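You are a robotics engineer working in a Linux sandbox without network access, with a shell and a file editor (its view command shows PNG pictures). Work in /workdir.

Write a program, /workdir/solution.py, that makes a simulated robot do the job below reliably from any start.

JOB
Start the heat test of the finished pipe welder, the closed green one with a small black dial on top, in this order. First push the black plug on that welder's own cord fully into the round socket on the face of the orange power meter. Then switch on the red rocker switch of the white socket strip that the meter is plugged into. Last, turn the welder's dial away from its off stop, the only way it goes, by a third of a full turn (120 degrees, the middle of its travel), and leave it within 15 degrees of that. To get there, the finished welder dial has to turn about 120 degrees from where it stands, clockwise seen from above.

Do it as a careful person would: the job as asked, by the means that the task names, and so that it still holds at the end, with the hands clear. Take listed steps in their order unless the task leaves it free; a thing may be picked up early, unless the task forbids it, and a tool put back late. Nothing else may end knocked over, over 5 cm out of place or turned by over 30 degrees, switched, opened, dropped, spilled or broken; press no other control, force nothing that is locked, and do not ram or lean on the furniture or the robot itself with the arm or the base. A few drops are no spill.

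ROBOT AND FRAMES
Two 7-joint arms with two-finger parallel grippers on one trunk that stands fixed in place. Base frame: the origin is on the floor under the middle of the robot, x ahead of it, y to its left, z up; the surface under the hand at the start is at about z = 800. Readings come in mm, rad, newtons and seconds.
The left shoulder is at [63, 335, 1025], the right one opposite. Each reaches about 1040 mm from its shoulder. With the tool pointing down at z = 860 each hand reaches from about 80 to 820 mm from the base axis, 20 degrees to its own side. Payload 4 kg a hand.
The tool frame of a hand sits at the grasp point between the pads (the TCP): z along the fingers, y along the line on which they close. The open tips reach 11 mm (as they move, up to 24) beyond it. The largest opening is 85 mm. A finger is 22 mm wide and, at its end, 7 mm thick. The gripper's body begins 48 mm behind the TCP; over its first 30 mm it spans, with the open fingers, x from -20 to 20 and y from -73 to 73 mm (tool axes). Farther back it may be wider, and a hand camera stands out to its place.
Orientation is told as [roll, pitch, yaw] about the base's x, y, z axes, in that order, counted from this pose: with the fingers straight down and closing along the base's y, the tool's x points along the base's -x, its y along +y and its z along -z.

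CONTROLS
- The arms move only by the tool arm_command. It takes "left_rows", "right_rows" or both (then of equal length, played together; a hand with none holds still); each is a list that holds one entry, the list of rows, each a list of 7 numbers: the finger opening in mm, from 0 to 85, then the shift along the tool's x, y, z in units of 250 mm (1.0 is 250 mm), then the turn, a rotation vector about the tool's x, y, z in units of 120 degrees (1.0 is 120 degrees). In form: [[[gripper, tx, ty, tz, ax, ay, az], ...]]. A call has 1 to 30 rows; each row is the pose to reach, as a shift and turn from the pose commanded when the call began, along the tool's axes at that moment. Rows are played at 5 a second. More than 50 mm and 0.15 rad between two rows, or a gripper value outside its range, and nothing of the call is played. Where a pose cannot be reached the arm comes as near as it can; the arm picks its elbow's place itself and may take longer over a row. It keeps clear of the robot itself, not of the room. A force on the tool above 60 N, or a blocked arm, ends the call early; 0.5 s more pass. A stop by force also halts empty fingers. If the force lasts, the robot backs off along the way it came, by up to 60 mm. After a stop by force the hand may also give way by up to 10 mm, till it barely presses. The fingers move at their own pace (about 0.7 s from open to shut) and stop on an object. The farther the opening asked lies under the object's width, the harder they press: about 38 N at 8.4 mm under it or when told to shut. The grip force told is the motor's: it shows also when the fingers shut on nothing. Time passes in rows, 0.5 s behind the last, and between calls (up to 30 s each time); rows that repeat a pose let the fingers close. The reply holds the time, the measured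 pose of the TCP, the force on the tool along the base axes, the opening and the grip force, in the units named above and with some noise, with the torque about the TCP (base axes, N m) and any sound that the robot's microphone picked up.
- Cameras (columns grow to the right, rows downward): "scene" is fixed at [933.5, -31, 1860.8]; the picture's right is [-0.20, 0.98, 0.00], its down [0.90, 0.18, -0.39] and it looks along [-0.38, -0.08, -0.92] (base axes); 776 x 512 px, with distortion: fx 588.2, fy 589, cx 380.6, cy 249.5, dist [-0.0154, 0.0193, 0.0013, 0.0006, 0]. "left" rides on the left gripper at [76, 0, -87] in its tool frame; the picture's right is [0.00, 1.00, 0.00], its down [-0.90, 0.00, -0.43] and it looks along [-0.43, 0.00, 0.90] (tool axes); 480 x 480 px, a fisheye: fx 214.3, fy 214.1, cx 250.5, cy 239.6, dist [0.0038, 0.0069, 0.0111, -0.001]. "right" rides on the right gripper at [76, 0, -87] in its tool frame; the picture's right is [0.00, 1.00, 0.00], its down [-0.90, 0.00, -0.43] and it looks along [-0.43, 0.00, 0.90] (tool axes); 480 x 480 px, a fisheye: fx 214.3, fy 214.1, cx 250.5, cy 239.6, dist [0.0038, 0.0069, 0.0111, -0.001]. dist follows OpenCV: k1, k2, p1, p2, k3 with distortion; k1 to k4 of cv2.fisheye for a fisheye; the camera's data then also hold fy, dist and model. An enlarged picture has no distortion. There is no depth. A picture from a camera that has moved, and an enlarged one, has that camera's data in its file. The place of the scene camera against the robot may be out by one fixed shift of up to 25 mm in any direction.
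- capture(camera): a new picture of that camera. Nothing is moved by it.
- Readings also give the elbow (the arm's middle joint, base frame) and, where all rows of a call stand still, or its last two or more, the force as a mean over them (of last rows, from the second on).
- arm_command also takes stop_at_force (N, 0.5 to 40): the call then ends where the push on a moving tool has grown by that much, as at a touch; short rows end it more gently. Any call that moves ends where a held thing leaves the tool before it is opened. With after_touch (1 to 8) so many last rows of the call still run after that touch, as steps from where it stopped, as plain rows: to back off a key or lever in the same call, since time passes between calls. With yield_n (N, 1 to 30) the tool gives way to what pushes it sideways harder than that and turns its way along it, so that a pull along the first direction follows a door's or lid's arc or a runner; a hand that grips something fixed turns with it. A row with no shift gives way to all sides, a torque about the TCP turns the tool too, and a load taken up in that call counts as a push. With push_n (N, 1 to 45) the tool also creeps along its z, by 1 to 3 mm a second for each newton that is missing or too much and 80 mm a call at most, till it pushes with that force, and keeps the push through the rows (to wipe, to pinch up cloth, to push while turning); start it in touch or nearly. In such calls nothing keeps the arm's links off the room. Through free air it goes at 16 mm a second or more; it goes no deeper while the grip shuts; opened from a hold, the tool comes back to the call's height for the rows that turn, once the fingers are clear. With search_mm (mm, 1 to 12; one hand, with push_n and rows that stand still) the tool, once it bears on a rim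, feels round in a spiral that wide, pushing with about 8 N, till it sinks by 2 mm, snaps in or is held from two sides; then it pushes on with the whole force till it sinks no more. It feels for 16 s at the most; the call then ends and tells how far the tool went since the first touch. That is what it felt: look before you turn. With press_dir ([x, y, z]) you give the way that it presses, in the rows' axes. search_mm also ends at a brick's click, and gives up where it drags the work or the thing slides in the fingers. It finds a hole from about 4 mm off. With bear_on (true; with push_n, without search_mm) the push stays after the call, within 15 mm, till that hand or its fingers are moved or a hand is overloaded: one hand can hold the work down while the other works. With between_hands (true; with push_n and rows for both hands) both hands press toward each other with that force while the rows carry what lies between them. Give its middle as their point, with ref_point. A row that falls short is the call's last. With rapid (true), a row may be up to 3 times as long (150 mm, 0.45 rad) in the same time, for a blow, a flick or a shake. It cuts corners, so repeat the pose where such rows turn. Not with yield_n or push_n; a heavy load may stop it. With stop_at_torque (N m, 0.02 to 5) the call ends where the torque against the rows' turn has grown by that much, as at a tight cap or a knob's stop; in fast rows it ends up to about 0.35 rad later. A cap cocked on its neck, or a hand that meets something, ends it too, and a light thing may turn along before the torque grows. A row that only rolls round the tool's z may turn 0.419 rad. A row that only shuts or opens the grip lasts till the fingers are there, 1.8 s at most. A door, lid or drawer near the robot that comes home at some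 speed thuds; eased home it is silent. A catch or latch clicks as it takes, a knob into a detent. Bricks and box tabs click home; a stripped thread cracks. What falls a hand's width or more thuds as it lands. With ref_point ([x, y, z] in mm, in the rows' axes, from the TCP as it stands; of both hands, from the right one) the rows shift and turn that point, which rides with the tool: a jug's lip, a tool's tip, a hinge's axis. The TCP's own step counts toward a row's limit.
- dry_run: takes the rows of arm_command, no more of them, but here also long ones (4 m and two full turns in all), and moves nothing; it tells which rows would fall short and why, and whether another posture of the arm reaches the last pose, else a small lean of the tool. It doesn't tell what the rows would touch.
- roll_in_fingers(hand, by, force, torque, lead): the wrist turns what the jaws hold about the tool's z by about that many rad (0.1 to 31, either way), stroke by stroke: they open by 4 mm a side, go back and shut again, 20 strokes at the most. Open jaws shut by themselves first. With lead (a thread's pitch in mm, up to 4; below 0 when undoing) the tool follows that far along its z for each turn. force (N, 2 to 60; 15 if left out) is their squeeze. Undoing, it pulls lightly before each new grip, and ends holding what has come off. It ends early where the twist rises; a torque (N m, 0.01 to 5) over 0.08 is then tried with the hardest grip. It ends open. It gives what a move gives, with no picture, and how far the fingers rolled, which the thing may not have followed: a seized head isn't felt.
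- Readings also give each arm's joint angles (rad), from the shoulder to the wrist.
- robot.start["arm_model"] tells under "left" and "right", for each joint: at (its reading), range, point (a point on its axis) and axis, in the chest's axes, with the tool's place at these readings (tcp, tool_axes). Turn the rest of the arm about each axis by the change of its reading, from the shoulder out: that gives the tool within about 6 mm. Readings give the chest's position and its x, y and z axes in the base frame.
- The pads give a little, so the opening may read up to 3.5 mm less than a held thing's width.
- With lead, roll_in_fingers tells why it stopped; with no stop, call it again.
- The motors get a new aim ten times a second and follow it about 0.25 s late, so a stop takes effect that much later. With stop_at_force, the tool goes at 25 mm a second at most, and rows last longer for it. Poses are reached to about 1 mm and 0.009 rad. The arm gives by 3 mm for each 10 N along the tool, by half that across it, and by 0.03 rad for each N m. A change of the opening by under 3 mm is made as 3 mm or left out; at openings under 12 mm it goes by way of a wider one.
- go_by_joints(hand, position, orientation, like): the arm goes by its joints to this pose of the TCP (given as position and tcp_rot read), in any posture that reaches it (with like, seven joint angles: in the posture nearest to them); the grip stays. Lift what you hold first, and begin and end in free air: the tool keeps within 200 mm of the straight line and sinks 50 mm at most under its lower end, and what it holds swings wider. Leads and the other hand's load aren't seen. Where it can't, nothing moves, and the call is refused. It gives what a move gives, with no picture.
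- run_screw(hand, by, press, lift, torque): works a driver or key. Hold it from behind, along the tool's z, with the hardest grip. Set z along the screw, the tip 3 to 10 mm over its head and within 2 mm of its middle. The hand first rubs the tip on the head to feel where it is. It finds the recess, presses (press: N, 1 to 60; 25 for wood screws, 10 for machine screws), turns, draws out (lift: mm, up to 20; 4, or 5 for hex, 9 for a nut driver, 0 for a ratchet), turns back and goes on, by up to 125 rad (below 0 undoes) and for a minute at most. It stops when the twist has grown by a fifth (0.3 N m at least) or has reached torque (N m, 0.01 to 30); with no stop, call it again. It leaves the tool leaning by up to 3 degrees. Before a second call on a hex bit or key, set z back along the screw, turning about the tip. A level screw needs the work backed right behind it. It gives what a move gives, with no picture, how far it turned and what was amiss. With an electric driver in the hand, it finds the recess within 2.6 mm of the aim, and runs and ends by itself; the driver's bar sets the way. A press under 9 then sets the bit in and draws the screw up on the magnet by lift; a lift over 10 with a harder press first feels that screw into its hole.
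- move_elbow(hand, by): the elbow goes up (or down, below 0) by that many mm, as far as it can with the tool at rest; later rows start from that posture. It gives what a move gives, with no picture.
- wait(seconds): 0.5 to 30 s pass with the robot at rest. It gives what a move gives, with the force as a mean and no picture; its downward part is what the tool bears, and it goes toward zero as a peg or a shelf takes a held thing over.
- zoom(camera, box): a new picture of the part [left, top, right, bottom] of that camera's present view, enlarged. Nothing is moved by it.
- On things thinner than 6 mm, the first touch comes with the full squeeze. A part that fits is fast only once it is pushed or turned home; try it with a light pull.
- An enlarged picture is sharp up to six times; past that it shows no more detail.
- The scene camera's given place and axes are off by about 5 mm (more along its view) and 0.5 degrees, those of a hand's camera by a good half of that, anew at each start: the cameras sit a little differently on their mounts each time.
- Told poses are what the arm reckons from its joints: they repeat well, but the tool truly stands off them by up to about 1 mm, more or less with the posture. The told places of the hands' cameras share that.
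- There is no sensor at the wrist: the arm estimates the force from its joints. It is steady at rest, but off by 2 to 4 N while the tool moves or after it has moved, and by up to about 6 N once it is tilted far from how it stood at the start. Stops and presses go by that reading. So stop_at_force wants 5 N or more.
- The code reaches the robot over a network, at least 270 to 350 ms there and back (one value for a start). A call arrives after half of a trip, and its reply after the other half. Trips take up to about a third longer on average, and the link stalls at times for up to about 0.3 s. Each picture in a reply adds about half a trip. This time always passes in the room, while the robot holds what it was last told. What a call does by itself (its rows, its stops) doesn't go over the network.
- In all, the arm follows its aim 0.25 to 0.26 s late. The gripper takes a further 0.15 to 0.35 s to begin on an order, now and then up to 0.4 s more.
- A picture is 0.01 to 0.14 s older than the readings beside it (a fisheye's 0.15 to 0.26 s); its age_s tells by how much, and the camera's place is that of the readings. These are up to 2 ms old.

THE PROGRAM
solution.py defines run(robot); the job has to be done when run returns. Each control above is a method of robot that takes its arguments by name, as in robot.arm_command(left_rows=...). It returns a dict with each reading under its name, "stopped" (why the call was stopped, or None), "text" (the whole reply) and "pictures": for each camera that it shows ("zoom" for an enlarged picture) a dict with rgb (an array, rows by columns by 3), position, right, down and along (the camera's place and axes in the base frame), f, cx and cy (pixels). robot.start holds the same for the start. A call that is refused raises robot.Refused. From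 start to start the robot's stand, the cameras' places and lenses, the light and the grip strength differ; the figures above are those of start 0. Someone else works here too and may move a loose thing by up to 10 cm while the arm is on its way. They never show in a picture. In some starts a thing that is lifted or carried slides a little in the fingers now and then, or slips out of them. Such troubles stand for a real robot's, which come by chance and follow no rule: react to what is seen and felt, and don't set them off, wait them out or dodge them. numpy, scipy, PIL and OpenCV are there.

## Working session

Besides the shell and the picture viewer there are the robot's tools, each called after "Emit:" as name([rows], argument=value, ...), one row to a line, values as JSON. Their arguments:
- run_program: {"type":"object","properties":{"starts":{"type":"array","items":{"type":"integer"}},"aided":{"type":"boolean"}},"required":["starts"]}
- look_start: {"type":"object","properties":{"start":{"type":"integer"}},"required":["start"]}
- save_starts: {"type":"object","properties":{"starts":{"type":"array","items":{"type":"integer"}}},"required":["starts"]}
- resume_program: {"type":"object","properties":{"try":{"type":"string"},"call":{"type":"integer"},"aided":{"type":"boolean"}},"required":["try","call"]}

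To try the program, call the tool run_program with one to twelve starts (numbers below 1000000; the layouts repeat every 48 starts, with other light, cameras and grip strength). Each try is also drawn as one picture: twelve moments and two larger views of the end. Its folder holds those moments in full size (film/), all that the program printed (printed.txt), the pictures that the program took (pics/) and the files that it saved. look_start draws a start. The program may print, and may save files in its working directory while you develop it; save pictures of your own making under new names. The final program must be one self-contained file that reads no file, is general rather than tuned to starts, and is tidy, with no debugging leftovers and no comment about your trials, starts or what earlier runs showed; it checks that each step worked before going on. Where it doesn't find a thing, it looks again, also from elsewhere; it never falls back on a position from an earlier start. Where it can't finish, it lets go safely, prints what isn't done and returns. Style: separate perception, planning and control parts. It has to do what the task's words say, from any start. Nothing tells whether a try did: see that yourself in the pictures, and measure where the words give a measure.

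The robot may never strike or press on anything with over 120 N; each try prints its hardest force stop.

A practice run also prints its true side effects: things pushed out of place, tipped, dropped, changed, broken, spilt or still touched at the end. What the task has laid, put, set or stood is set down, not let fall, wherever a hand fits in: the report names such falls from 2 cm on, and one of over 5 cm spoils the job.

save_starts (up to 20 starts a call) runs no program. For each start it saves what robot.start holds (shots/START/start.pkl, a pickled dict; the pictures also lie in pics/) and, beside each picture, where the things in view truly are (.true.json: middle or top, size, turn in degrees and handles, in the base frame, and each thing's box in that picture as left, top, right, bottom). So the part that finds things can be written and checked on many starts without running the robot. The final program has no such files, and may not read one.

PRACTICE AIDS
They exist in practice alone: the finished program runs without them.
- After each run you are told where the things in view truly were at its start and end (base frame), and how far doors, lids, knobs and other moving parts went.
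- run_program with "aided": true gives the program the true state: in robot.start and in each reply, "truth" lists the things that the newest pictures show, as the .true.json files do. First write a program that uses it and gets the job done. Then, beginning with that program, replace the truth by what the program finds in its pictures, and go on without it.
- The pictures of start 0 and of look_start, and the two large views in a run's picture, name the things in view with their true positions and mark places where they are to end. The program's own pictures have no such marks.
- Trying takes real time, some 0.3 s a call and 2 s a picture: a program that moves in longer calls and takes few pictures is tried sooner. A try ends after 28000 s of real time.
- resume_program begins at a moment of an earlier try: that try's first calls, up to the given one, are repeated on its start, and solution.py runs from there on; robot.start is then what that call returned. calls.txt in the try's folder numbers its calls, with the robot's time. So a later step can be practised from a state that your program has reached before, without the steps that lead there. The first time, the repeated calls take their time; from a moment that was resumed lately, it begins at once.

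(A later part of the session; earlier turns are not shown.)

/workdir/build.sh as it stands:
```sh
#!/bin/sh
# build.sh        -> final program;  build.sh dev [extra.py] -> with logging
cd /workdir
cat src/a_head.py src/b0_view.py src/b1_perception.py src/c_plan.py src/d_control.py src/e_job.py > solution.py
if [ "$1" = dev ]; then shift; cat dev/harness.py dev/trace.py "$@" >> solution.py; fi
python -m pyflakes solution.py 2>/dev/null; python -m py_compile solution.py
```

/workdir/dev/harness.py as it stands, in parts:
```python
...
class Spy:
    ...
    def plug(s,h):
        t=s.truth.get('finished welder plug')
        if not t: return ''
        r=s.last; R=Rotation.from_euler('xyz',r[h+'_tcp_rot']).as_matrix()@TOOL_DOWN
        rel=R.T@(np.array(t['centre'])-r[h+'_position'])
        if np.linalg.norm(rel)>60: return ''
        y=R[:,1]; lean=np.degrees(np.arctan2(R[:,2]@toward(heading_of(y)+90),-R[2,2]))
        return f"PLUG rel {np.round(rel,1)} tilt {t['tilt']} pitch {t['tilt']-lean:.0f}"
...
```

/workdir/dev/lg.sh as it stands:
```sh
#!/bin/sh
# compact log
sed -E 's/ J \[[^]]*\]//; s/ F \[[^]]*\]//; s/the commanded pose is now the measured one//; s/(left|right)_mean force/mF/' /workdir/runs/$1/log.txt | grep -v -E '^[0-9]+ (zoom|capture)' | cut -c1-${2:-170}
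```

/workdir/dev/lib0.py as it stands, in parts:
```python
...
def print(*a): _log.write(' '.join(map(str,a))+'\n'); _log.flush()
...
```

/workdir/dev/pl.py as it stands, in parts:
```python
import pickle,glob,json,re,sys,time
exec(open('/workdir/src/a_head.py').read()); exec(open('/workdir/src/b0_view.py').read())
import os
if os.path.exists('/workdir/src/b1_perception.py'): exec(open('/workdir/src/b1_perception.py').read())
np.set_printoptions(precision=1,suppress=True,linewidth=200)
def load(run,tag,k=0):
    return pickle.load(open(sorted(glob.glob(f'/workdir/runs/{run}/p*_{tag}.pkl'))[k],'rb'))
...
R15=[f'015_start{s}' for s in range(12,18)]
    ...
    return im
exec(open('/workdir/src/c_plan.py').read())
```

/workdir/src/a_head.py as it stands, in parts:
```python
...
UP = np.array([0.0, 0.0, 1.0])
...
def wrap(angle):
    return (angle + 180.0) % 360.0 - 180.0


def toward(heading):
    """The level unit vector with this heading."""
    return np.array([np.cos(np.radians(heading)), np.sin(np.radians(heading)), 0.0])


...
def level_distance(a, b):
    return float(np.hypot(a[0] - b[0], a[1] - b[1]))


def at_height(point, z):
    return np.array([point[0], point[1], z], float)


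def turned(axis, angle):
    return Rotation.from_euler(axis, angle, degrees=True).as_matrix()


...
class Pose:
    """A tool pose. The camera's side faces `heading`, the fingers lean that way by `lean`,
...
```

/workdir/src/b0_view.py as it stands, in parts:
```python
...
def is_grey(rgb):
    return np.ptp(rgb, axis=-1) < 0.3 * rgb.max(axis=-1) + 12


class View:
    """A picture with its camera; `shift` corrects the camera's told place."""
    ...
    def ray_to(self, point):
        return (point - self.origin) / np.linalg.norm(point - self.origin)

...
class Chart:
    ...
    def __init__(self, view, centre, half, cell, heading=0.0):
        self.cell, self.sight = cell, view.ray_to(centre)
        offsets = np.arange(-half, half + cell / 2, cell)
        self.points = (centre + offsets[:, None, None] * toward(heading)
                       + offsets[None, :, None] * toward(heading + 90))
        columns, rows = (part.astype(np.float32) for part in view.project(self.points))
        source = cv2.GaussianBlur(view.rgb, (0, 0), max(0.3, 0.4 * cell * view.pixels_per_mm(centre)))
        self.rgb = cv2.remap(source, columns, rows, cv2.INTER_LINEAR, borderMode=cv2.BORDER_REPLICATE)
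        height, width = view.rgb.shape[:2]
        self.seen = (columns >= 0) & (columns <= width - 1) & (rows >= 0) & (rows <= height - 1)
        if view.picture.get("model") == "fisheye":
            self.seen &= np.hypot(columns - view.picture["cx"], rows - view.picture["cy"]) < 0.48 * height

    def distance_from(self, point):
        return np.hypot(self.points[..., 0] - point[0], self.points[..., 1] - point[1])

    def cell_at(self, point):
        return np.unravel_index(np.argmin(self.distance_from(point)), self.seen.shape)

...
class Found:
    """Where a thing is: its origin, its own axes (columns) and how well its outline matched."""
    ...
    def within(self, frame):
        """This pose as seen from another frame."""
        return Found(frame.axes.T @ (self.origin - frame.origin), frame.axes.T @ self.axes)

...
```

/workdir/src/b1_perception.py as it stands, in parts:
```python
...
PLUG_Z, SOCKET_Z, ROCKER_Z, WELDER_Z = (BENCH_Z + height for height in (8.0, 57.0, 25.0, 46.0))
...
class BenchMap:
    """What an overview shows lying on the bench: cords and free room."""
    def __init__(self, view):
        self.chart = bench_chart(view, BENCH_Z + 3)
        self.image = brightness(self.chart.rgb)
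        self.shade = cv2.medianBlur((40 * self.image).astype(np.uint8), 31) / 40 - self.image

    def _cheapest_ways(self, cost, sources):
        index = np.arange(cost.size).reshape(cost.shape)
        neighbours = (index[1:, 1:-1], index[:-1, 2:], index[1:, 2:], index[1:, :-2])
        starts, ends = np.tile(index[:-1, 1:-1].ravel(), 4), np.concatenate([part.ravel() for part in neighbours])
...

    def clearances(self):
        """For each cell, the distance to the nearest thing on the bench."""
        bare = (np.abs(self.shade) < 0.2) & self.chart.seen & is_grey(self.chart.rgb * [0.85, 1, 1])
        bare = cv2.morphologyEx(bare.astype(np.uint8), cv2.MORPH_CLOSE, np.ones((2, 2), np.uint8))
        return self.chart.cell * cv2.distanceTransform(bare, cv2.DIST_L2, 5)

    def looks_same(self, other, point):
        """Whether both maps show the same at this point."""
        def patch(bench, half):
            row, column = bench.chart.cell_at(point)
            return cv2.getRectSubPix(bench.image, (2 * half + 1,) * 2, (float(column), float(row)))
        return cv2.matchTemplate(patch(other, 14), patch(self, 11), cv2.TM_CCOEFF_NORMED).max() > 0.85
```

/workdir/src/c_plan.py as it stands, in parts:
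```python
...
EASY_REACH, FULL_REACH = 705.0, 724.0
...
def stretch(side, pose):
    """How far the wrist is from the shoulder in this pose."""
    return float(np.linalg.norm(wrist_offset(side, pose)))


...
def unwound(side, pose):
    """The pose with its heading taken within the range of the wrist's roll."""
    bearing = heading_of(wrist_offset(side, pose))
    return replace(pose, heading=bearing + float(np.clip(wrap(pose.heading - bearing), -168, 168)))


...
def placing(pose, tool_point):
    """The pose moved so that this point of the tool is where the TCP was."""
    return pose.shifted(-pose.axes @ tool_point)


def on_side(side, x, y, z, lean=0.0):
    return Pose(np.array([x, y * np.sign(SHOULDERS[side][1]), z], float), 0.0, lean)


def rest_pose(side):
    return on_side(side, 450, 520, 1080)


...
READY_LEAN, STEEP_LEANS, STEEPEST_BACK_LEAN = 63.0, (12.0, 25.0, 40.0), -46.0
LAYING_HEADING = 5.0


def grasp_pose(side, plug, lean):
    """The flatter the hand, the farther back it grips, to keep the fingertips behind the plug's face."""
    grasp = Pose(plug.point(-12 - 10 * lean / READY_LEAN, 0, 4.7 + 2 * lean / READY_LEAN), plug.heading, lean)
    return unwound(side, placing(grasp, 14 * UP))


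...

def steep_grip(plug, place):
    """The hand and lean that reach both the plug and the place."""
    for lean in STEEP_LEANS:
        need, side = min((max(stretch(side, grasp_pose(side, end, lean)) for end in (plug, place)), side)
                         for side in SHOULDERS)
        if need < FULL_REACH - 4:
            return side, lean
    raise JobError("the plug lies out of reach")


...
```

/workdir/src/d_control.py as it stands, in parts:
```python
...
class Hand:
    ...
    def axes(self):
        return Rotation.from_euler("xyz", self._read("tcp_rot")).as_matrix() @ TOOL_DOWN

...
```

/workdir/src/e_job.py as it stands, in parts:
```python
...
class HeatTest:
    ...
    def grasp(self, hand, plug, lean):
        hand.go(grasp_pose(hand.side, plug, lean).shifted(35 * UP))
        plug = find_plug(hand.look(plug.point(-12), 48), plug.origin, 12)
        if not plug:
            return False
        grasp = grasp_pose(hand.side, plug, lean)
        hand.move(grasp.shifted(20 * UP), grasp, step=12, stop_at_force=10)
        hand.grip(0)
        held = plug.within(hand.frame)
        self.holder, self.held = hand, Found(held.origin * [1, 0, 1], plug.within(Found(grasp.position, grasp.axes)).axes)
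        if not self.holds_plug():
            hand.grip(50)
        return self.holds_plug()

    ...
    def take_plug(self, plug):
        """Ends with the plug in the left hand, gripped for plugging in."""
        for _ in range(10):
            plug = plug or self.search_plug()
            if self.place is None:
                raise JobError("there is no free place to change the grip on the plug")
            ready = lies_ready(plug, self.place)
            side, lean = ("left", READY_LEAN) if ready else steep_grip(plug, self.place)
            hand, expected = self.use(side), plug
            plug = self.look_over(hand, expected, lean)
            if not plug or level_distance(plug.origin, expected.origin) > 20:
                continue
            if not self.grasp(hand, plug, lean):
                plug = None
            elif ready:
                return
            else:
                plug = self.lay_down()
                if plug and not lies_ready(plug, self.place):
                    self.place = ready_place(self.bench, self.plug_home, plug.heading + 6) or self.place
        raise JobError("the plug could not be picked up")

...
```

```bash
cd /workdir; dev/lg.sh 020_start12 150 | grep -v -E "find_fingers|steep_grip|find_pointer|other_plug" | sed -n '/ready_place/,$p' | head -70; echo; grep -E "^[0-9]+ (zoom|capture)" runs/020_start14/log.txt | awk '{printf "%s:%s ", $1,$4}'; dev/lg.sh 020_start14 | tail -12
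```

```text
   ready_place [ 654.9 -166.7  808. ] h 5.0 score 0.00 
   lies_ready False
>> look_over
15 right 10 t 30.9 [739.7, -316.7, 957.1] w 50.5   
   find_plug [ 799.4 -315.   808. ] h -0.2 score 0.79 
>> grasp
18 right 3 t 34.4 [781.9, -314.8, 861.3] w 50.5   PLUG rel [-6.   0.  53.2] tilt 90 pitch 78
   find_plug [ 798.2 -315.   808. ] h -0.3 score 0.72 
20 right 4 t 37.6 [781.5, -315.1, 826.4] w 50.2 {'stop_at_force': 10}  PLUG rel [ 1.6 -0.2 19.1] tilt 90 pitch 78
21 right 1 t 39.7 [781.7, -314.9, 827.3] w 24.1  ['mF: [0.74, 0.85, -0.24]'] PLUG rel [ 1.2  0.1 20. ] tilt 90 pitch 78
<< grasp True
>> lay_down
22 right 13 t 43.1 [638.2, -169.2, 863.0] w 24.1   PLUG rel [ 0.7  0.2 19.6] tilt 90 pitch 78
23 right 4 t 45.4 [638.2, -167.2, 827.1] w 24.1 {'stop_at_force': 8}  PLUG rel [ 0.7  0.2 19.7] tilt 90 pitch 78
24 right 1 t 47.0 [638.4, -167.5, 827.0] w 44.9  ['mF: [1.07, -0.12, -0.53]'] PLUG rel [34.7 -9.  26.8] tilt 90 pitch 78
25 right 3 t 48.4 [638.1, -168.1, 926.9] w 44.9   
   find_plug [ 687.  -147.8  808. ] h 32.4 score 0.79 
   lies_ready False
   ready_place None
   lies_ready False
>> look_over
27 right 8 t 52.4 [639.3, -177.1, 956.8] w 49.5   
   find_plug [ 687.3 -148.3  808. ] h 32.4 score 0.76 
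>> grasp
30 right 3 t 55.8 [672.8, -157.2, 862.4] w 49.5   PLUG rel [-6.8  0.6 54.2] tilt 90 pitch 78
   find_plug [ 687.2 -147.9  808. ] h 32.4 score 0.79 
32 right 4 t 59.0 [673.2, -157.5, 826.0] w 49.5 {'stop_at_force': 10}  PLUG rel [ 0.7 -0.1 18.6] tilt 90 pitch 78
33 right 1 t 61.2 [673.3, -157.4, 826.0] w 24.1  ['mF: [-0.22, -0.76, -0.52]'] PLUG rel [ 0.6 -0.1 18.5] tilt 90 pitch 78
<< grasp True
>> lay_down
34 right 6 t 63.2 [638.3, -168.4, 862.3] w 24.1   PLUG rel [ 0.7 -0.1 18.9] tilt 91 pitch 79
35 right 4 t 65.5 [637.7, -168.0, 826.4] w 24.1 {'stop_at_force': 8}  PLUG rel [ 0.5 -0.6 18.9] tilt 90 pitch 78
36 right 1 t 66.9 [637.7, -167.8, 825.1] w 44.9  ['mF: [1.25, 1.43, -0.15]'] PLUG rel [ 31.5 -14.7  24.1] tilt 90 pitch 78
37 right 3 t 68.3 [637.9, -167.4, 926.1] w 44.9   
   find_plug [ 682.9 -143.1  808. ] h 33.2 score 0.80 
   lies_ready False
   ready_place None
   lies_ready False
>> look_over
39 right 9 t 72.4 [634.9, -175.0, 955.7] w 49.5   
   find_plug [ 682.9 -143.2  808. ] h 33.2 score 0.75 
>> grasp
42 right 3 t 75.8 [669.8, -151.9, 862.3] w 49.5   PLUG rel [-8.4 -0.3 53.7] tilt 90 pitch 78
   find_plug [ 682.5 -143.6  808. ] h 33.3 score 0.79 
44 right 4 t 79.1 [667.8, -152.5, 825.8] w 49.5 {'stop_at_force': 10}  PLUG rel [ 1.1  0.2 18.4] tilt 90 pitch 78
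45 right 1 t 81.3 [667.9, -153.4, 826.8] w 24.1  ['mF: [0.36, -0.19, -0.61]'] PLUG rel [ 1.3 -0.6 19.5] tilt 90 pitch 78
<< grasp True
>> lay_down
46 right 7 t 83.6 [637.5, -168.0, 861.7] w 24.1   PLUG rel [ 1.4  0.4 19.4] tilt 93 pitch 81
47 right 4 t 85.8 [637.7, -167.9, 827.7] w 24.1 {'stop_at_force': 8}  PLUG rel [ 1.3 -0.4 19.4] tilt 93 pitch 81
48 right 1 t 87.2 [637.0, -168.1, 827.9] w 44.9  ['mF: [0.52, 0.41, -0.23]'] PLUG rel [37.6 -6.3 28.4] tilt 90 pitch 78
49 right 3 t 88.7 [637.4, -168.8, 928.6] w 44.9   
   find_plug [ 689.6 -151.4  808. ] h 30.7 score 0.81 
   lies_ready False
   ready_place None
   lies_ready False
>> look_over
51 right 8 t 92.6 [640.9, -180.2, 956.1] w 49.5   
   find_plug [ 688.6 -152.4  808. ] h 30.7 score 0.73 
>> grasp
54 right 3 t 96.0 [674.5, -160.9, 861.5] w 49.5   PLUG rel [-5.7 -0.  53.5] tilt 90 pitch 78
   find_plug [ 688.1 -152.8  808. ] h 30.7 score 0.78 
56 right 4 t 99.3 [673.1, -162.0, 826.8] w 49.5 {'stop_at_force': 10}  PLUG rel [ 3.1 -0.3 19.9] tilt 90 pitch 78
57 right 1 t 100.9 [673.0, -161.7, 827.1] w 24.1  ['mF: [1.26, 0.73, -0.88]'] PLUG rel [ 3.  -0.2 20.1] tilt 90 pitch 78
<< grasp True
>> lay_down
58 right 6 t 102.9 [638.2, -168.4, 862.6] w 24.1   PLUG rel [ 2.8  0.2 19.6] tilt 90 pitch 78
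59 right 4 t 105.1 [636.9, -167.6, 827.2] w 24.1 {'stop_at_force': 8}  PLUG rel [ 3.2  0.  19.3] tilt 90 pitch 78
60 right 1 t 106.5 [637.0, -167.8, 827.5] w 44.9  ['mF: [1.67, 1.55, 0.48]'] PLUG rel [ 34.4 -13.3  27.3] tilt 90 pitch 78
61 right 3 t 108.0 [636.6, -167.6, 927.6] w 44.9   

5:16 6:16 7:16 8:16 11:0 12:0 13:0 14:0 16:16 17:16 19:16 26:16 29:16 30:16 32:16 37:16 39:16 41:16 43:16 45:16 47:16 53:0 55:16 61:16 64:0 72:0 69 right 1 t 148.3 [666.4, -387.2, 875.0] w 30.4  ['mF: [-1.04, -0.34, 0.11]'] 
70 right 1 t 149.3 [666.0, -386.7, 892.9] w 30.4   
71 right 9 t 151.9 [636.0, -386.1, 946.0] w 30.4   
   find_pointer [ 665.4 -386.2  857. ] h 1.2 score 0.77 
   find_welder [ 666. -386.  846.] h -0.8 score 0.70 
   find_pointer [ 665.4 -386.2  857. ] h 1.2 score 0.77 
   dial_error 2.044950043658787
   lamp_is_lit True
>> clear_hands
73 left 1 t 155.2 [449.7, 520.0, 1080.7] w 45.5  ['mF: [-1.2, -0.82, -0.91]'] 
74 right 1 t 156.6 [635.9, -385.7, 946.3] w 45.2  ['mF: [-0.06, -0.7, -0.06]'] 
75 right 10 t 159.5 [449.6, -520.8, 1079.6] w 45.2   
```

```bash
cd /workdir; python - <<'E'
s=open('src/c_plan.py').read()
i=s.index('def grasp_pose'); j=s.index('def steep_grip')
s=s[:i]+'''def grasp_pose(side, plug, lean, skews=(0, -4, 4, -8, 8, -12, 12)):
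    """The flatter the hand, the farther back it grips, to keep the fingertips behind the plug's face.
    Where the reach needs it the hand comes in a little askew; the closing pads square the plug up."""
    flatness = lean / READY_LEAN
    point = plug.point(-12 - 10 * flatness, 0, 4.7 + 2 * flatness)
    poses = [unwound(side, placing(Pose(point, plug.heading + skew, lean), 14 * UP)) for skew in skews]
    return min(poses, key=lambda pose: max(stretch(side, pose), EASY_REACH))


def gripped(plug, grasp):
    """The plug's pose in the tool's frame once the pads have shut on it."""
    tool = Found(grasp.position, grasp.axes)
    return Found(plug.within(tool).origin * [1, 0, 1], tool.axes.T @ turned("z", grasp.heading))


def lying(point, heading):
    return Found(at_height(point, PLUG_Z), turned("z", heading))


def room_for_hand(bench, plug):
    return min(bench.clearance_at(plug.point(-back)) for back in (15, 65))


def ready_place(bench, plug):
    """The free place near the plug from which the left hand can take it."""
    def merit(place):
        sprung = grasp_pose("left", lying(place.origin, SPRUNG_HEADING), READY_LEAN, skews=(0,))
        room = room_for_hand(bench, place)
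        if room < 30 or stretch("left", sprung) > EASY_REACH:
            return -np.inf
        return min(room, 55) - 0.1 * level_distance(place.origin, plug.origin)

    offsets = np.arange(-256, 257, 8)
    best = max((lying(plug.origin + [x, y, 0], LAYING_HEADING) for x, y in product(offsets, offsets)), key=merit)
    return best if np.isfinite(merit(best)) else None


def lies_ready(bench, plug):
    return (room_for_hand(bench, plug) > 25 and abs(wrap(plug.heading - SPRUNG_HEADING)) < 30
            and stretch("left", grasp_pose("left", plug, READY_LEAN)) < FULL_REACH - 4)


'''+s[j:]
s=s.replace("LAYING_HEADING = 5.0","LAYING_HEADING, SPRUNG_HEADING = 5.0, 16.0  # the cord turns the plug a little once it is let go")
s=s.replace("return on_side(side, 450, 520, 1080)","return on_side(side, 480, 500, 1080)")
open('src/c_plan.py','w').write(s)
s=open('src/b1_perception.py').read()
i=s.index('    def clearances'); j=s.index('    def looks_same')
s=s[:i]+'''    def clearance_at(self, point):
        """The distance from a point to the nearest thing on the bench."""
        return float(self.clearances[self.chart.cell_at(point)])

'''+s[j:]
s=s.replace('''31) / 40 - self.image
''','''31) / 40 - self.image
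        bare = (np.abs(self.shade) < 0.2) & self.chart.seen & is_grey(self.chart.rgb * [0.85, 1, 1])
        bare = cv2.morphologyEx(bare.astype(np.uint8), cv2.MORPH_CLOSE, np.ones((2, 2), np.uint8))
        self.clearances = self.chart.cell * cv2.distanceTransform(bare, cv2.DIST_L2, 5)
''')
open('src/b1_perception.py','w').write(s)
s=open('src/b0_view.py').read()
s=s.replace("self.cell, self.sight = cell, view.ray_to(centre)","self.cell, self.sight = cell, view.ray_to(centre)\n        self.axes = np.array([toward(heading), toward(heading + 90)])")
s=s.replace('''        self.points = (centre + offsets[:, None, None] * toward(heading)
                       + offsets[None, :, None] * toward(heading + 90))''','''        self.points = centre + offsets[:, None, None] * self.axes[0] + offsets[None, :, None] * self.axes[1]''')
s=s.replace("return np.unravel_index(np.argmin(self.distance_from(point)), self.seen.shape)","cell = np.round(self.axes @ (point - self.points[0, 0]) / self.cell).astype(int)\n        return tuple(np.clip(cell, 0, len(self.seen) - 1))")
open('src/b0_view.py','w').write(s)
s=open('src/e_job.py').read()
s=s.replace('''                if plug and not lies_ready(plug, self.place):
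                    self.place = ready_place(self.bench, self.plug_home, plug.heading + 6) or self.place
''','')
s=s.replace("ready = lies_ready(plug, self.place)","ready = lies_ready(self.bench, plug)")
s=s.replace('''        held = plug.within(hand.frame)
        self.holder, self.held = hand, Found(held.origin * [1, 0, 1], plug.within(Found(grasp.position, grasp.axes)).axes)
''','''        self.holder, self.held = hand, gripped(plug, replace(grasp, position=hand.position))
''')
open('src/e_job.py','w').write(s)
E
./build.sh dev; python - <<'E'
exec(open('/workdir/dev/pl.py').read())
for r in R15:
    z=load(r,'right_survey'); v=View(z); T=z['truth']; m=BenchMap(v)
    p=np.array(T['finished welder plug']['centre']); plug=lying(p+[12,0,0],0); t1=time.time(); q=ready_place(m,plug)
    print(r,p,q.origin,q.origin-plug.origin,room_for_hand(m,q),lies_ready(m,plug),room_for_hand(m,plug),[lies_ready(m,lying(q.origin+[dx,dy,0],h)) for dx,dy,h in((2,7,23),(30,20,32),(0,0,35))],f'{time.time()-t1:.1f}')
E
```

```text
015_start12 [ 787. -315.  808.] [ 719. -187.  808.] [-80. 128.   0.] 64.0 False 0.0 [True, False, False] 0.7
015_start13 [ 687. -315.  808.] [ 659. -219.  808.] [-40.  96.   0.] 65.51318359375 False 0.0 [True, False, False] 0.7
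015_start14 [ 687. -265.  808.] [ 675. -185.  808.] [-24.  80.   0.] 55.56898880004883 False 0.0 [True, False, False] 0.7
015_start15 [ 737. -265.  808.] [ 717. -185.  808.] [-32.  80.   0.] 56.331790924072266 False 0.0 [True, False, False] 0.7
015_start16 [ 787. -265.  808.] [ 735. -177.  808.] [-64.  88.   0.] 55.544189453125 False 0.0 [True, False, False] 0.7
015_start17 [ 737. -315.  808.] [ 685. -203.  808.] [-64. 112.   0.] 80.36279296875 False 0.0 [True, False, False] 0.7
```

```bash
cd /workdir; wc -l src/*.py; cat build.sh; cat src/a_head.py src/b0_view.py
```

```text
   78 src/a_head.py
  278 src/b0_view.py
  230 src/b1_perception.py
  184 src/c_plan.py
  147 src/d_control.py
  328 src/e_job.py
 1245 total
#!/bin/sh
# build.sh        -> final program;  build.sh dev [extra.py] -> with logging
cd /workdir
cat src/a_head.py src/b0_view.py src/b1_perception.py src/c_plan.py src/d_control.py src/e_job.py > solution.py
if [ "$1" = dev ]; then shift; cat dev/harness.py dev/trace.py "$@" >> solution.py; fi
python -m pyflakes solution.py 2>/dev/null; python -m py_compile solution.py
"""Starts the heat test of the pipe welder: plug in, switch the strip on, turn the dial.

Parts: geometry, perception (pictures -> poses of things), planning (poses of things ->
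poses of the hands), control (poses of the hands -> robot calls) and the job itself.
Lengths are in mm, angles in degrees, forces in N.
"""
from dataclasses import dataclass, replace
from itertools import product

import cv2
import numpy as np
from scipy.ndimage import map_coordinates
from scipy.optimize import minimize
from scipy.sparse import coo_matrix
from scipy.sparse.csgraph import dijkstra
from scipy.spatial.transform import Rotation


class JobError(Exception):
    """A step cannot be completed."""


# ======================================================================================
# Geometry
# ======================================================================================

UP = np.array([0.0, 0.0, 1.0])
TOOL_DOWN = np.diag([-1.0, 1.0, -1.0])
BENCH_Z = 800.0


def wrap(angle):
    return (angle + 180.0) % 360.0 - 180.0


def toward(heading):
    """The level unit vector with this heading."""
    return np.array([np.cos(np.radians(heading)), np.sin(np.radians(heading)), 0.0])


def heading_of(vector):
    return float(np.degrees(np.arctan2(vector[1], vector[0])))


def level_distance(a, b):
    return float(np.hypot(a[0] - b[0], a[1] - b[1]))


def at_height(point, z):
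    return np.array([point[0], point[1], z], float)


def turned(axis, angle):
    return Rotation.from_euler(axis, angle, degrees=True).as_matrix()


@dataclass(frozen=True)
class Pose:
    """A tool pose. The camera's side faces `heading`, the fingers lean that way by `lean`,
    and `cant` is a further small turn about the base axes (a rotation vector)."""
    position: np.ndarray
    heading: float
    lean: float = 0.0
    cant: tuple = (0.0, 0.0, 0.0)

    @property
    def axes(self):
        upright = turned("z", self.heading + 180) @ turned("y", self.lean) @ TOOL_DOWN
        return Rotation.from_rotvec(self.cant, degrees=True).as_matrix() @ upright

    def shifted(self, by):
        return replace(self, position=self.position + by)

    def blend(self, other, share):
        def mix(a, b):
            return np.asarray(a) + share * (np.asarray(b) - np.asarray(a))
        return Pose(mix(self.position, other.position), float(mix(self.heading, other.heading)),
                    float(mix(self.lean, other.lean)), tuple(mix(self.cant, other.cant)))


# ======================================================================================
# Perception: pictures
# ======================================================================================

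def brightness(rgb):
    """Log of the strongest colour, so that differences do not depend on the exposure."""
    return np.log(rgb.max(axis=-1) + 12.0)


def is_green(rgb):
    red, green, blue = np.moveaxis(rgb, -1, 0)
    return green > 1.3 * np.maximum(red, blue) + 8


def is_orange(rgb):
    red, green, blue = np.moveaxis(rgb, -1, 0)
    return (red > 1.2 * green + 8) & (green > 1.08 * blue) & (red > 1.55 * blue + 10)


def is_red(rgb):
    red, green, blue = np.moveaxis(rgb, -1, 0)
    return (red > 1.7 * green + 15) & (red > 1.7 * blue + 15) & (green < 1.35 * blue + 12)


def is_grey(rgb):
    return np.ptp(rgb, axis=-1) < 0.3 * rgb.max(axis=-1) + 12


class View:
    """A picture with its camera; `shift` corrects the camera's told place."""

    def __init__(self, picture, shift=0.0):
        self.picture = picture
        self.rgb = np.asarray(picture["rgb"], np.float32)
        self.origin = np.asarray(picture["position"], float) + shift
        self.axes = np.array([picture["right"], picture["down"], picture["along"]], float)

    def project(self, points):
        """Columns and rows of base points (any leading shape)."""
        local = (points - self.origin) @ self.axes.T
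        x, y, z = local[..., 0], local[..., 1], local[..., 2]
        k = self.picture.get("dist")
        if self.picture.get("model") == "fisheye":
            radius = np.maximum(np.hypot(x, y), 1e-9)
            angle = np.arctan2(radius, z)
            scale = angle * np.polyval([k[3], k[2], k[1], k[0], 1], angle ** 2) / radius
        else:
            scale = 1 / np.maximum(z, 1.0)
            if k is not None:
                scale = scale * np.polyval([k[4], k[1], k[0], 1], np.minimum((x * x + y * y) * scale ** 2, 1.5))
        focal = self.picture["f"]
        return (self.picture["cx"] + focal * x * scale,
                self.picture["cy"] + self.picture.get("fy", focal) * y * scale)

    def ray_to(self, point):
        return (point - self.origin) / np.linalg.norm(point - self.origin)

    def pixels_per_mm(self, point):
        return self.picture["f"] / np.linalg.norm(point - self.origin)

    def box_around(self, target, radius):
        """The zoom box that holds a ball around the target."""
        height, width = self.rgb.shape[:2]
        half = int(np.clip(radius * self.pixels_per_mm(target), width / 12, min(height, width) / 2))
        column, row = self.project(target)
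        column, row = int(np.clip(column, half, width - half)), int(np.clip(row, half, height - half))
        return [column - half, row - half, column + half, row + half]


class Chart:
    """A view redrawn from straight above on the level plane through `centre`.
    Rows run along the base's x (turned by `heading`), columns along its y."""

    def __init__(self, view, centre, half, cell, heading=0.0):
        self.cell, self.sight = cell, view.ray_to(centre)
        self.axes = np.array([toward(heading), toward(heading + 90)])
        offsets = np.arange(-half, half + cell / 2, cell)
        self.points = centre + offsets[:, None, None] * self.axes[0] + offsets[None, :, None] * self.axes[1]
        columns, rows = (part.astype(np.float32) for part in view.project(self.points))
        source = cv2.GaussianBlur(view.rgb, (0, 0), max(0.3, 0.4 * cell * view.pixels_per_mm(centre)))
        self.rgb = cv2.remap(source, columns, rows, cv2.INTER_LINEAR, borderMode=cv2.BORDER_REPLICATE)
        height, width = view.rgb.shape[:2]
        self.seen = (columns >= 0) & (columns <= width - 1) & (rows >= 0) & (rows <= height - 1)
        if view.picture.get("model") == "fisheye":
            self.seen &= np.hypot(columns - view.picture["cx"], rows - view.picture["cy"]) < 0.48 * height

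    def distance_from(self, point):
        return np.hypot(self.points[..., 0] - point[0], self.points[..., 1] - point[1])

    def cell_at(self, point):
        cell = np.round(self.axes @ (point - self.points[0, 0]) / self.cell).astype(int)
        return tuple(np.clip(cell, 0, len(self.seen) - 1))

    def brush(self, radius, hole=-1.0):
        offsets = np.arange(-int(radius / self.cell), int(radius / self.cell) + 1) * self.cell
        distance = np.hypot(offsets[:, None], offsets[None, :])
        return ((distance <= radius) & (distance > hole)).astype(np.uint8)

    def share(self, mask, radius, hole=-1.0):
        """For each cell, the share of the disc or ring around it that the mask covers."""
        brush = self.brush(radius, hole).astype(np.float32)
        return cv2.filter2D((mask & self.seen).astype(np.float32), -1, brush / brush.sum(),
                            borderType=cv2.BORDER_CONSTANT)

    def match(self, outline, step):
        """For each cell, how well the outline's edges fit there at best, and at which heading."""
        slopes = np.array(np.gradient(cv2.GaussianBlur(brightness(self.rgb), (0, 0), 0.9)))
        slopes *= self.seen / (np.hypot(*slopes) + 0.05)
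        best, headings = np.full(self.seen.shape, -1.0), np.zeros(self.seen.shape)
        for heading in np.arange(0, 360, step):
            points, normals = (part @ turned("z", heading).T for part in (outline.points, outline.normals))
            cells = np.round((points - points[:, 2:] * self.sight / self.sight[2])[:, :2] / self.cell).astype(int)
            half, score = np.abs(cells).max(), 0.0
            for axis in (0, 1):
                kernel = np.zeros((2 * half + 1, 2 * half + 1), np.float32)
                np.add.at(kernel, tuple((cells + half).T), normals[:, axis] / len(points))
                score = score + cv2.filter2D(slopes[axis], -1, kernel, borderType=cv2.BORDER_CONSTANT)
            headings[score > best] = heading
            best = np.maximum(best, score)
        return best, headings

    def peaks(self, score, least, apart, count=4):
        """The cells of the best separate peaks."""
        score, found = np.where(self.seen, score, -1.0), []
        while len(found) < count and score.max() > least:
            found.append(np.unravel_index(np.argmax(score), score.shape))
            score[self.distance_from(self.points[found[-1]]) < apart] = -1.0
        return found


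# ======================================================================================
# Perception: fitting outlines
# ======================================================================================

@dataclass(frozen=True)
class Found:
    """Where a thing is: its origin, its own axes (columns) and how well its outline matched."""
    origin: np.ndarray
    axes: np.ndarray
    score: float = 0.0

    @property
    def heading(self):
        return heading_of(self.axes[:, 0])

    def point(self, x=0.0, y=0.0, z=0.0):
        return self.origin + self.axes @ [x, y, z]

    def within(self, frame):
        """This pose as seen from another frame."""
        return Found(frame.axes.T @ (self.origin - frame.origin), frame.axes.T @ self.axes)

    def carried_by(self, frame):
        """This pose, given within the frame, as seen from the base."""
        return Found(frame.point(*self.origin), frame.axes @ self.axes)


class Outline:
    """Samples along a thing's edges, in the thing's own axes. Each has the direction of its
    brighter side, the room on its dark and bright sides, and whether the contrast may flip."""

    def __init__(self):
        self.samples = np.zeros((0, 9))

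    points = property(lambda self: self.samples[:, 0:3])
    normals = property(lambda self: self.samples[:, 3:6])

    def _add(self, points, normals, room, either):
        columns = [np.broadcast_to(part, (len(points), np.shape(part)[-1]))
                   for part in (points, normals, room, [either])]
        self.samples = np.vstack([self.samples, np.hstack(columns)])
        return self

    def edge(self, start, end, bright, count, room=(9, 9), either=False, mirrored=False):
        """A straight edge; `mirrored` adds its twin on the other side of y = 0."""
        along = np.subtract(end, start) / np.linalg.norm(np.subtract(end, start))
        normal = bright - np.dot(bright, along) * along
        points = np.linspace(start, end, 2 * count + 1)[1::2]
        for flip in ([1, 1, 1], [1, -1, 1])[:1 + mirrored]:
            self._add(points * flip, normal / np.linalg.norm(normal) * flip, room, either)
        return self

    def bar(self, centre, heading, length, width, counts, dark=True, mirrored=False):
        """A level rectangle; `counts` are the samples on each long and each short side."""
        along, across = toward(heading), toward(heading + 90)
        for out, run, depth, span, count in zip((across, along), (along, across), (width, length),
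                                                (length, width), counts):
            for sign in (1, -1):
                middle = centre + sign * out * depth / 2
                self.edge(middle - run * span / 2, middle + run * span / 2, sign * out * (1 if dark else -1),
                          count, room=(depth / 2, 9) if dark else (9, depth / 2), mirrored=mirrored)
        return self

    def dark_disc(self, centre, radius, count):
        normals = np.array([toward(angle) for angle in np.arange(count) * 360 / count])
        return self._add(centre + radius * normals, normals, (radius, 9), False)

    def contrasts(self, view, image, origins, axes, reach):
        """The brightness step across each sample, for each of several placings."""
        values = []
        for column, sign in ((7, 1), (6, -1)):
            probes = self.points + sign * self.normals * np.minimum(reach, self.samples[:, column:column + 1])
            columns, rows = view.project(origins[:, None] + probes @ axes.transpose(0, 2, 1))
            values.append(map_coordinates(image, [rows, columns], order=1, mode="nearest"))
        steps = values[0] - values[1]
        return np.where(self.samples[:, 8] > 0, np.abs(steps), steps)


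def fit(view, outline, guess, shifts, turn, reaches=(1.2, 0.6, 0.3)):
    """Moves the guess by up to each of `shifts` and turns it by up to the rotation vector
    `turn`, either way, until the outline lies on the picture's edges."""
    moves = np.array([[*shift, 0, 0, 0] for shift in shifts] + [[0, 0, 0, *turn]], float)
    moves = moves[moves.any(axis=1)]

    def placings(amounts):
        change = np.atleast_2d(amounts) @ moves
        return (guess.origin + change[:, :3],
                Rotation.from_rotvec(change[:, 3:], degrees=True).as_matrix() @ guess.axes)

    def pixels(amounts):
        origins, axes = placings(amounts)
        return np.stack(view.project(origins[:, None] + outline.points @ axes.transpose(0, 2, 1)), -1)

    scale = view.pixels_per_mm(guess.origin)
    travel = np.linalg.norm(pixels(np.eye(len(moves))) - pixels(np.zeros(len(moves))), axis=-1).max(axis=1) / scale
    levels = [(cv2.GaussianBlur(brightness(view.rgb), (0, 0), max(0.6, 0.5 * reach * scale)),
               max(reach, 0.8 / scale)) for reach in reaches]

    def scores(amounts, level):
        image, reach = levels[level]
        return np.tanh(outline.contrasts(view, image, *placings(amounts), reach) / 0.45).mean(axis=1)

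    def refined(amounts, level):
        simplex = np.vstack([amounts, amounts + np.diag(0.5 * levels[level][1] / travel)])
        result = minimize(lambda a: np.sum(np.maximum(np.abs(a) - 1.2, 0)) - scores(a, level)[0], amounts,
                          method="Nelder-Mead", options=dict(initial_simplex=simplex, xatol=2e-3, fatol=1e-4))
        return result.x

    grid = np.array(list(product(*(np.linspace(-1, 1, 2 * int(t / reaches[0] + 0.99) + 1) for t in travel))))
    coarse = np.concatenate([scores(part, 0) for part in np.array_split(grid, len(grid) // 2000 + 1)])
    tries = []
    for _ in range(3):
        amounts = grid[np.argmax(coarse)]
        coarse[np.abs((grid - amounts) * travel).max(axis=1) < 1.6 * reaches[0]] = -1
        for level in range(len(levels)):
            amounts = refined(amounts, level)
        tries.append(amounts)
    final = scores(np.array(tries), len(levels) - 1)
    origins, axes = placings(tries[int(np.argmax(final))])
    return Found(origins[0], axes[0], float(final.max()))


def rate(view, outline, found, reach):
    """How well the outline lies on the picture's edges at this placing."""
    return fit(view, outline, found, [reach / 2 * axis for axis in found.axes.T[:2]], np.zeros(3), (reach,)).score


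def level_shifts(span):
    return [span * toward(0), span * toward(90)]


def sight_shifts(view, point, across, depth):
    """Shifts across and along the line of sight."""
    ray = view.ray_to(point)
    sideways = np.cross(view.axes[1], ray)
    sideways /= np.linalg.norm(sideways)
    return [across * sideways, across * np.cross(ray, sideways), depth * ray]


def find(view, outline, near, radius, cell):
    """The best level placing of the outline within the radius of a point, at that point's height."""
    chart = Chart(view, near, radius + np.abs(outline.points).max() * 1.3, cell)
    score, headings = chart.match(outline, 4)
    best = np.unravel_index(np.argmax(np.where(chart.distance_from(near) <= radius, score, -1)), score.shape)
    guess = Found(chart.points[best], turned("z", headings[best]))
    return fit(view, outline, guess, level_shifts(2 * cell), 4 * UP, (cell, cell / 2))
```

```bash
cd /workdir; cat src/b1_perception.py
```

```text
# ======================================================================================
# Perception: the shapes of the things
# ======================================================================================

X, Y = toward(0), toward(90)
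PLUG_WIDTH, PIN_LENGTH, PIN_PITCH, RIDGE_WIDTH = 24.0, 16.0, 12.7, 7.0
PLUG_Z, SOCKET_Z, ROCKER_Z, WELDER_Z = (BENCH_Z + height for height in (8.0, 57.0, 25.0, 46.0))
PIN_SIDES = ((PIN_PITCH / 2 - 0.75, Y), (PIN_PITCH / 2 + 0.75, -Y))
STANDING = np.column_stack([-UP, -Y, -X])


def finger_outline(opening):
    tip, inner = 18.8, opening / 2 - 0.4
    return (Outline()
            .edge([-11, inner, tip - 25], [-11, inner, tip], -Y, 12, mirrored=True)
            .edge([-9, inner, tip], [9, inner, tip], -Y, 10, mirrored=True)
            .edge([9.7, inner, tip], [9.7, inner + 7, tip], UP, 10, either=True, mirrored=True))


def socket_outline(keys):
    """The meter's face; origin between the two straight slots, x away from the display."""
    outline = (Outline().dark_disc(7 * X, 22.0, 48)
               .bar(PIN_PITCH / 2 * Y, 0, 8.6, 2.4, (4, 2), mirrored=True)
               .bar(13.7 * X + 6.45 * Y, 30, 7.2, 1.9, (3, 2), mirrored=True)
               .bar(22 * X, 0, 7.1, 1.9, (3, 2)))
    for y in (-23.3, -6.0, 11.4, 28.7) if keys else ():
        outline.dark_disc(np.array([-34.7, y, 0]), 5.6, 8)
    return outline


def rocker_outline():
    """The red rocker in its dark frame, x along the way it rocks."""
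    return Outline().bar(0 * X, 0, 26.2, 22.4, (12, 10)).bar(2 * UP, 0, 19.8, 17.5, (8, 6), dark=False)


def welder_outline():
    """The welder's top with its dial and screw holes; origin under the dial, x toward the heating plate."""
    outline = Outline().dark_disc(4 * UP, 11.1, 30)
    for x, y in ((0, -48.5), (-14, 36.5), (14.5, 36)):
        outline.dark_disc(np.array([x, y, -1]), 3.6, 10)
    return outline


def pointer_outline():
    return Outline().bar(7.6 * X, 0, 6.2, 1.2, (10, 2), dark=False)


def body_outline(front_z=0.0):
    """The plug's body; origin in the middle of its face, x along the pins, y across them."""
    outline = Outline().edge([0, -10, front_z], [0, 10, front_z], X, 8)
    side = [(-1, 12), (-6.5, 12), (-10, 10.2), (-22, 9.6), (-29, 4.6), (-42, 3.5)]
    for (x0, y0), (x1, y1) in zip(side, side[1:]):
        outline.edge([x0, y0, 0], [x1, y1, 0], Y, int((x0 - x1) / 2.5) + 1, room=(y1, 9), mirrored=True)
    return outline


def with_pins(outline):
    for y, inward in PIN_SIDES:
        outline.edge([5, y, 3], [15, y, 3], inward, 5, room=(9, 0.7), mirrored=True)
    return outline.edge([15.6, 6, 2], [15.6, 6.7, 2], -X, 2, mirrored=True)


def held_plug_outline():
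    """What the hand's camera sees of the plug in its fingers: the flange and the ends of the pins."""
    top, tip = 2.8, 14.8
    outline = (Outline().edge([0, -9.5, 8], [0, 9.5, 8], X, 14)
               .edge([-1.5, 12, 5], [-5, 12, 5], Y, 3, mirrored=True)
               .edge([tip, 5.8, top], [tip, 6.9, top], -X, 5, mirrored=True))
    for y, inward in PIN_SIDES:
        outline.edge([tip - 4, y, top], [tip, y, top], inward, 4, room=(9, 0.7), mirrored=True)
        outline.edge([tip - 9, y, top], [tip - 4, y, top], inward, 3, room=(9, 0.7), either=True, mirrored=True)
    return outline


# ======================================================================================
# Perception: close views (each finder gives None where the thing is not seen)
# ======================================================================================

def if_good(found, least):
    return found if found.score >= least else None


def find_fingers(view, tool, opening):
    """The tool frame as the camera sees it, which tells how far the camera sits off its told place."""
    shifts = sight_shifts(view, tool.point(z=20), 9, 14)
    return if_good(fit(view, finger_outline(opening), tool, shifts, np.zeros(3), (1.0, 0.5, 0.25)), 0.35)


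def find_plug(view, near, radius):
    rough = find(view, with_pins(body_outline()), near, radius, 0.8)
    front_z = 7.0 if view.ray_to(rough.origin) @ rough.axes[:, 0] > 0 else -7.0
    plug = fit(view, with_pins(body_outline(front_z)), rough,
               [6 * rough.axes[:, 0], 1.5 * rough.axes[:, 1]], 4 * UP, (0.8, 0.4))
    parts = rate(view, body_outline(front_z), plug, 0.8), rate(view, with_pins(Outline()), plug, 0.6)
    return if_good(replace(plug, score=min(np.mean(parts), min(parts) + 0.2)), 0.5)


def find_held_plug(view, expected):
    """The plug between the pads, where it may have slid and tipped from its expected pose."""
    across, ray = expected.axes[:, 1], view.ray_to(expected.origin)
    shifts = [3.5 * across, 14 * np.cross(ray, across), 14 * ray]
    return if_good(fit(view, held_plug_outline(), expected, shifts, 35 * across, (0.9, 0.5, 0.25)), 0.62)


def find_socket(view, near, radius):
    return if_good(find(view, socket_outline(keys=True), at_height(near, SOCKET_Z), radius, 0.9), 0.5)


def refind_socket(view, socket):
    """The socket, with its distance from the camera measured as well."""
    shifts = sight_shifts(view, socket.origin, 6, 10)
    return if_good(fit(view, socket_outline(keys=False), socket, shifts, 4 * UP), 0.5)


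def plug_gap(view, socket):
    """How far the face of the plug that stands in the socket is above it."""
    socket = fit(view, socket_outline(keys=True), socket, sight_shifts(view, socket.origin, 4, 5), np.zeros(3))
    standing = Found(socket.point(z=5), socket.axes @ STANDING)
    plug = fit(view, body_outline(7.5), standing, [9 * UP, 1.5 * socket.axes[:, 1]], np.zeros(3), (0.8, 0.4))
    return float(plug.origin[2] - socket.origin[2]) if plug.score > 0.45 else None


def display_is_on(view, socket):
    """Whether the meter's display holds dark digits."""
    chart = Chart(view, socket.point(-58.2, 1.6), 24, 0.4, socket.heading)
    face = brightness(chart.rgb[len(chart.rgb) // 2 + np.arange(-18, 19)])
    return np.percentile(face, 70) - np.percentile(face, 7) > 0.6


def find_rocker(view, near, radius):
    """The rocker, its x toward the end marked with the bar, which is narrower than the ring."""
    rocker = find(view, rocker_outline(), at_height(near, ROCKER_Z), radius, 0.6)
    face = Chart(view, rocker.point(z=2.5), 8.4, 0.2, rocker.heading).rgb[:, 17:-17]
    if is_red(face).mean() < 0.3:
        return None
    white = face[..., 1:].mean(axis=-1)
    widths = [np.nonzero(end >= (np.median(end) + end.max()) / 2)[1].std() for end in (white[:35], white[-35:])]
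    return if_good(replace(rocker, axes=rocker.axes @ turned("z", 180 * (widths[0] < widths[1]))), 0.4)


def find_welder(view, near, radius):
    """The closed welder: its case holds a dial with a pointer."""
    welder = if_good(find(view, welder_outline(), at_height(near, WELDER_Z), radius, 0.8), 0.45)
    return welder if welder and find_pointer(view, welder) else None


def find_pointer(view, welder):
    return if_good(find(view, pointer_outline(), welder.point(z=11), 2.0, 0.3), 0.4)


def lamp_is_lit(view, welder):
    """Whether the welder's red heating lamp outshines the green case."""
    lamp = welder.point(-15.5, -37)
    chart = Chart(view, lamp, 8, 0.4)
    return np.percentile(chart.rgb[chart.distance_from(lamp) < 3.5][:, 0], 80) > 0.8 * np.median(chart.rgb[..., 1])


# ======================================================================================
# Perception: overviews
# ======================================================================================

def bench_chart(view, z):
    return Chart(view, np.array([600.0, 0.0, z]), 680, 2.0)


def ringed_spots(view, z, core, core_radius, ring, ring_radii):
    """The likeliest places where one colour lies inside a ring of another."""
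    chart = bench_chart(view, z)
    score = chart.share(core(chart.rgb), core_radius) * chart.share(ring(chart.rgb), *ring_radii)
    return [chart.points[cell] for cell in chart.peaks(score, 0.4, 40, 3)]


def socket_spots(view):
    return ringed_spots(view, SOCKET_Z, is_grey, 18, is_orange, (34, 26))


def dial_spots(view):
    return ringed_spots(view, WELDER_Z, lambda rgb: ~is_green(rgb), 9, is_green, (22, 14))


def rocker_spots(view):
    return ringed_spots(view, ROCKER_Z, is_red, 7, is_grey, (24, 14))


class BenchMap:
    """What an overview shows lying on the bench: cords and free room."""

    def __init__(self, view):
        self.chart = bench_chart(view, BENCH_Z + 3)
        self.image = brightness(self.chart.rgb)
        self.shade = cv2.medianBlur((40 * self.image).astype(np.uint8), 31) / 40 - self.image
        bare = (np.abs(self.shade) < 0.2) & self.chart.seen & is_grey(self.chart.rgb * [0.85, 1, 1])
        bare = cv2.morphologyEx(bare.astype(np.uint8), cv2.MORPH_CLOSE, np.ones((2, 2), np.uint8))
        self.clearances = self.chart.cell * cv2.distanceTransform(bare, cv2.DIST_L2, 5)

    def _cheapest_ways(self, cost, sources):
        index = np.arange(cost.size).reshape(cost.shape)
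        neighbours = (index[1:, 1:-1], index[:-1, 2:], index[1:, 2:], index[1:, :-2])
        starts, ends = np.tile(index[:-1, 1:-1].ravel(), 4), np.concatenate([part.ravel() for part in neighbours])
        lengths = self.chart.cell * np.repeat([1, 1, 2 ** 0.5, 2 ** 0.5], len(starts) // 4)
        graph = coo_matrix((lengths * (cost.flat[starts] + cost.flat[ends]) / 2, (starts, ends)), (cost.size,) * 2)
        return np.minimum(dijkstra(graph.tocsr(), False, index[sources], min_only=True), 1e6).reshape(cost.shape)

    def trace_cord(self, welder, largest_gap=45.0):
        """For each cell on the cord that leaves the welder's handle, its length up to there; elsewhere -1."""
        thin = cv2.morphologyEx(self.image, cv2.MORPH_BLACKHAT, self.chart.brush(16))
        cord = np.clip(np.minimum(thin, self.shade) / 0.25, 0, 1) * self.chart.seen
        handle_end = self.chart.distance_from(welder.point(-150, -21)) < 25
        gaps, with_length = (self._cheapest_ways((1 - cord) ** 2 + toll, handle_end) for toll in (0.001, 0.011))
        return np.where((cord > 0.7) & (gaps < largest_gap), (with_length - gaps) / 0.01, -1.0)

    def places_along(self, trace, apart):
        """Places that cover the traced cord, from its far end."""
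        return [at_height(self.chart.points[cell], PLUG_Z) for cell in self.chart.peaks(trace, 0, apart, 14)]

    def is_on_cord(self, trace, plug):
        return trace[self.chart.distance_from(plug.point(-45)) < 25].max(initial=-1) > 0

    def clearance_at(self, point):
        """The distance from a point to the nearest thing on the bench."""
        return float(self.clearances[self.chart.cell_at(point)])

    def looks_same(self, other, point):
        """Whether both maps show the same at this point."""
        def patch(bench, half):
            row, column = bench.chart.cell_at(point)
            return cv2.getRectSubPix(bench.image, (2 * half + 1,) * 2, (float(column), float(row)))
        return cv2.matchTemplate(patch(other, 14), patch(self, 11), cv2.TM_CCOEFF_NORMED).max() > 0.85
```

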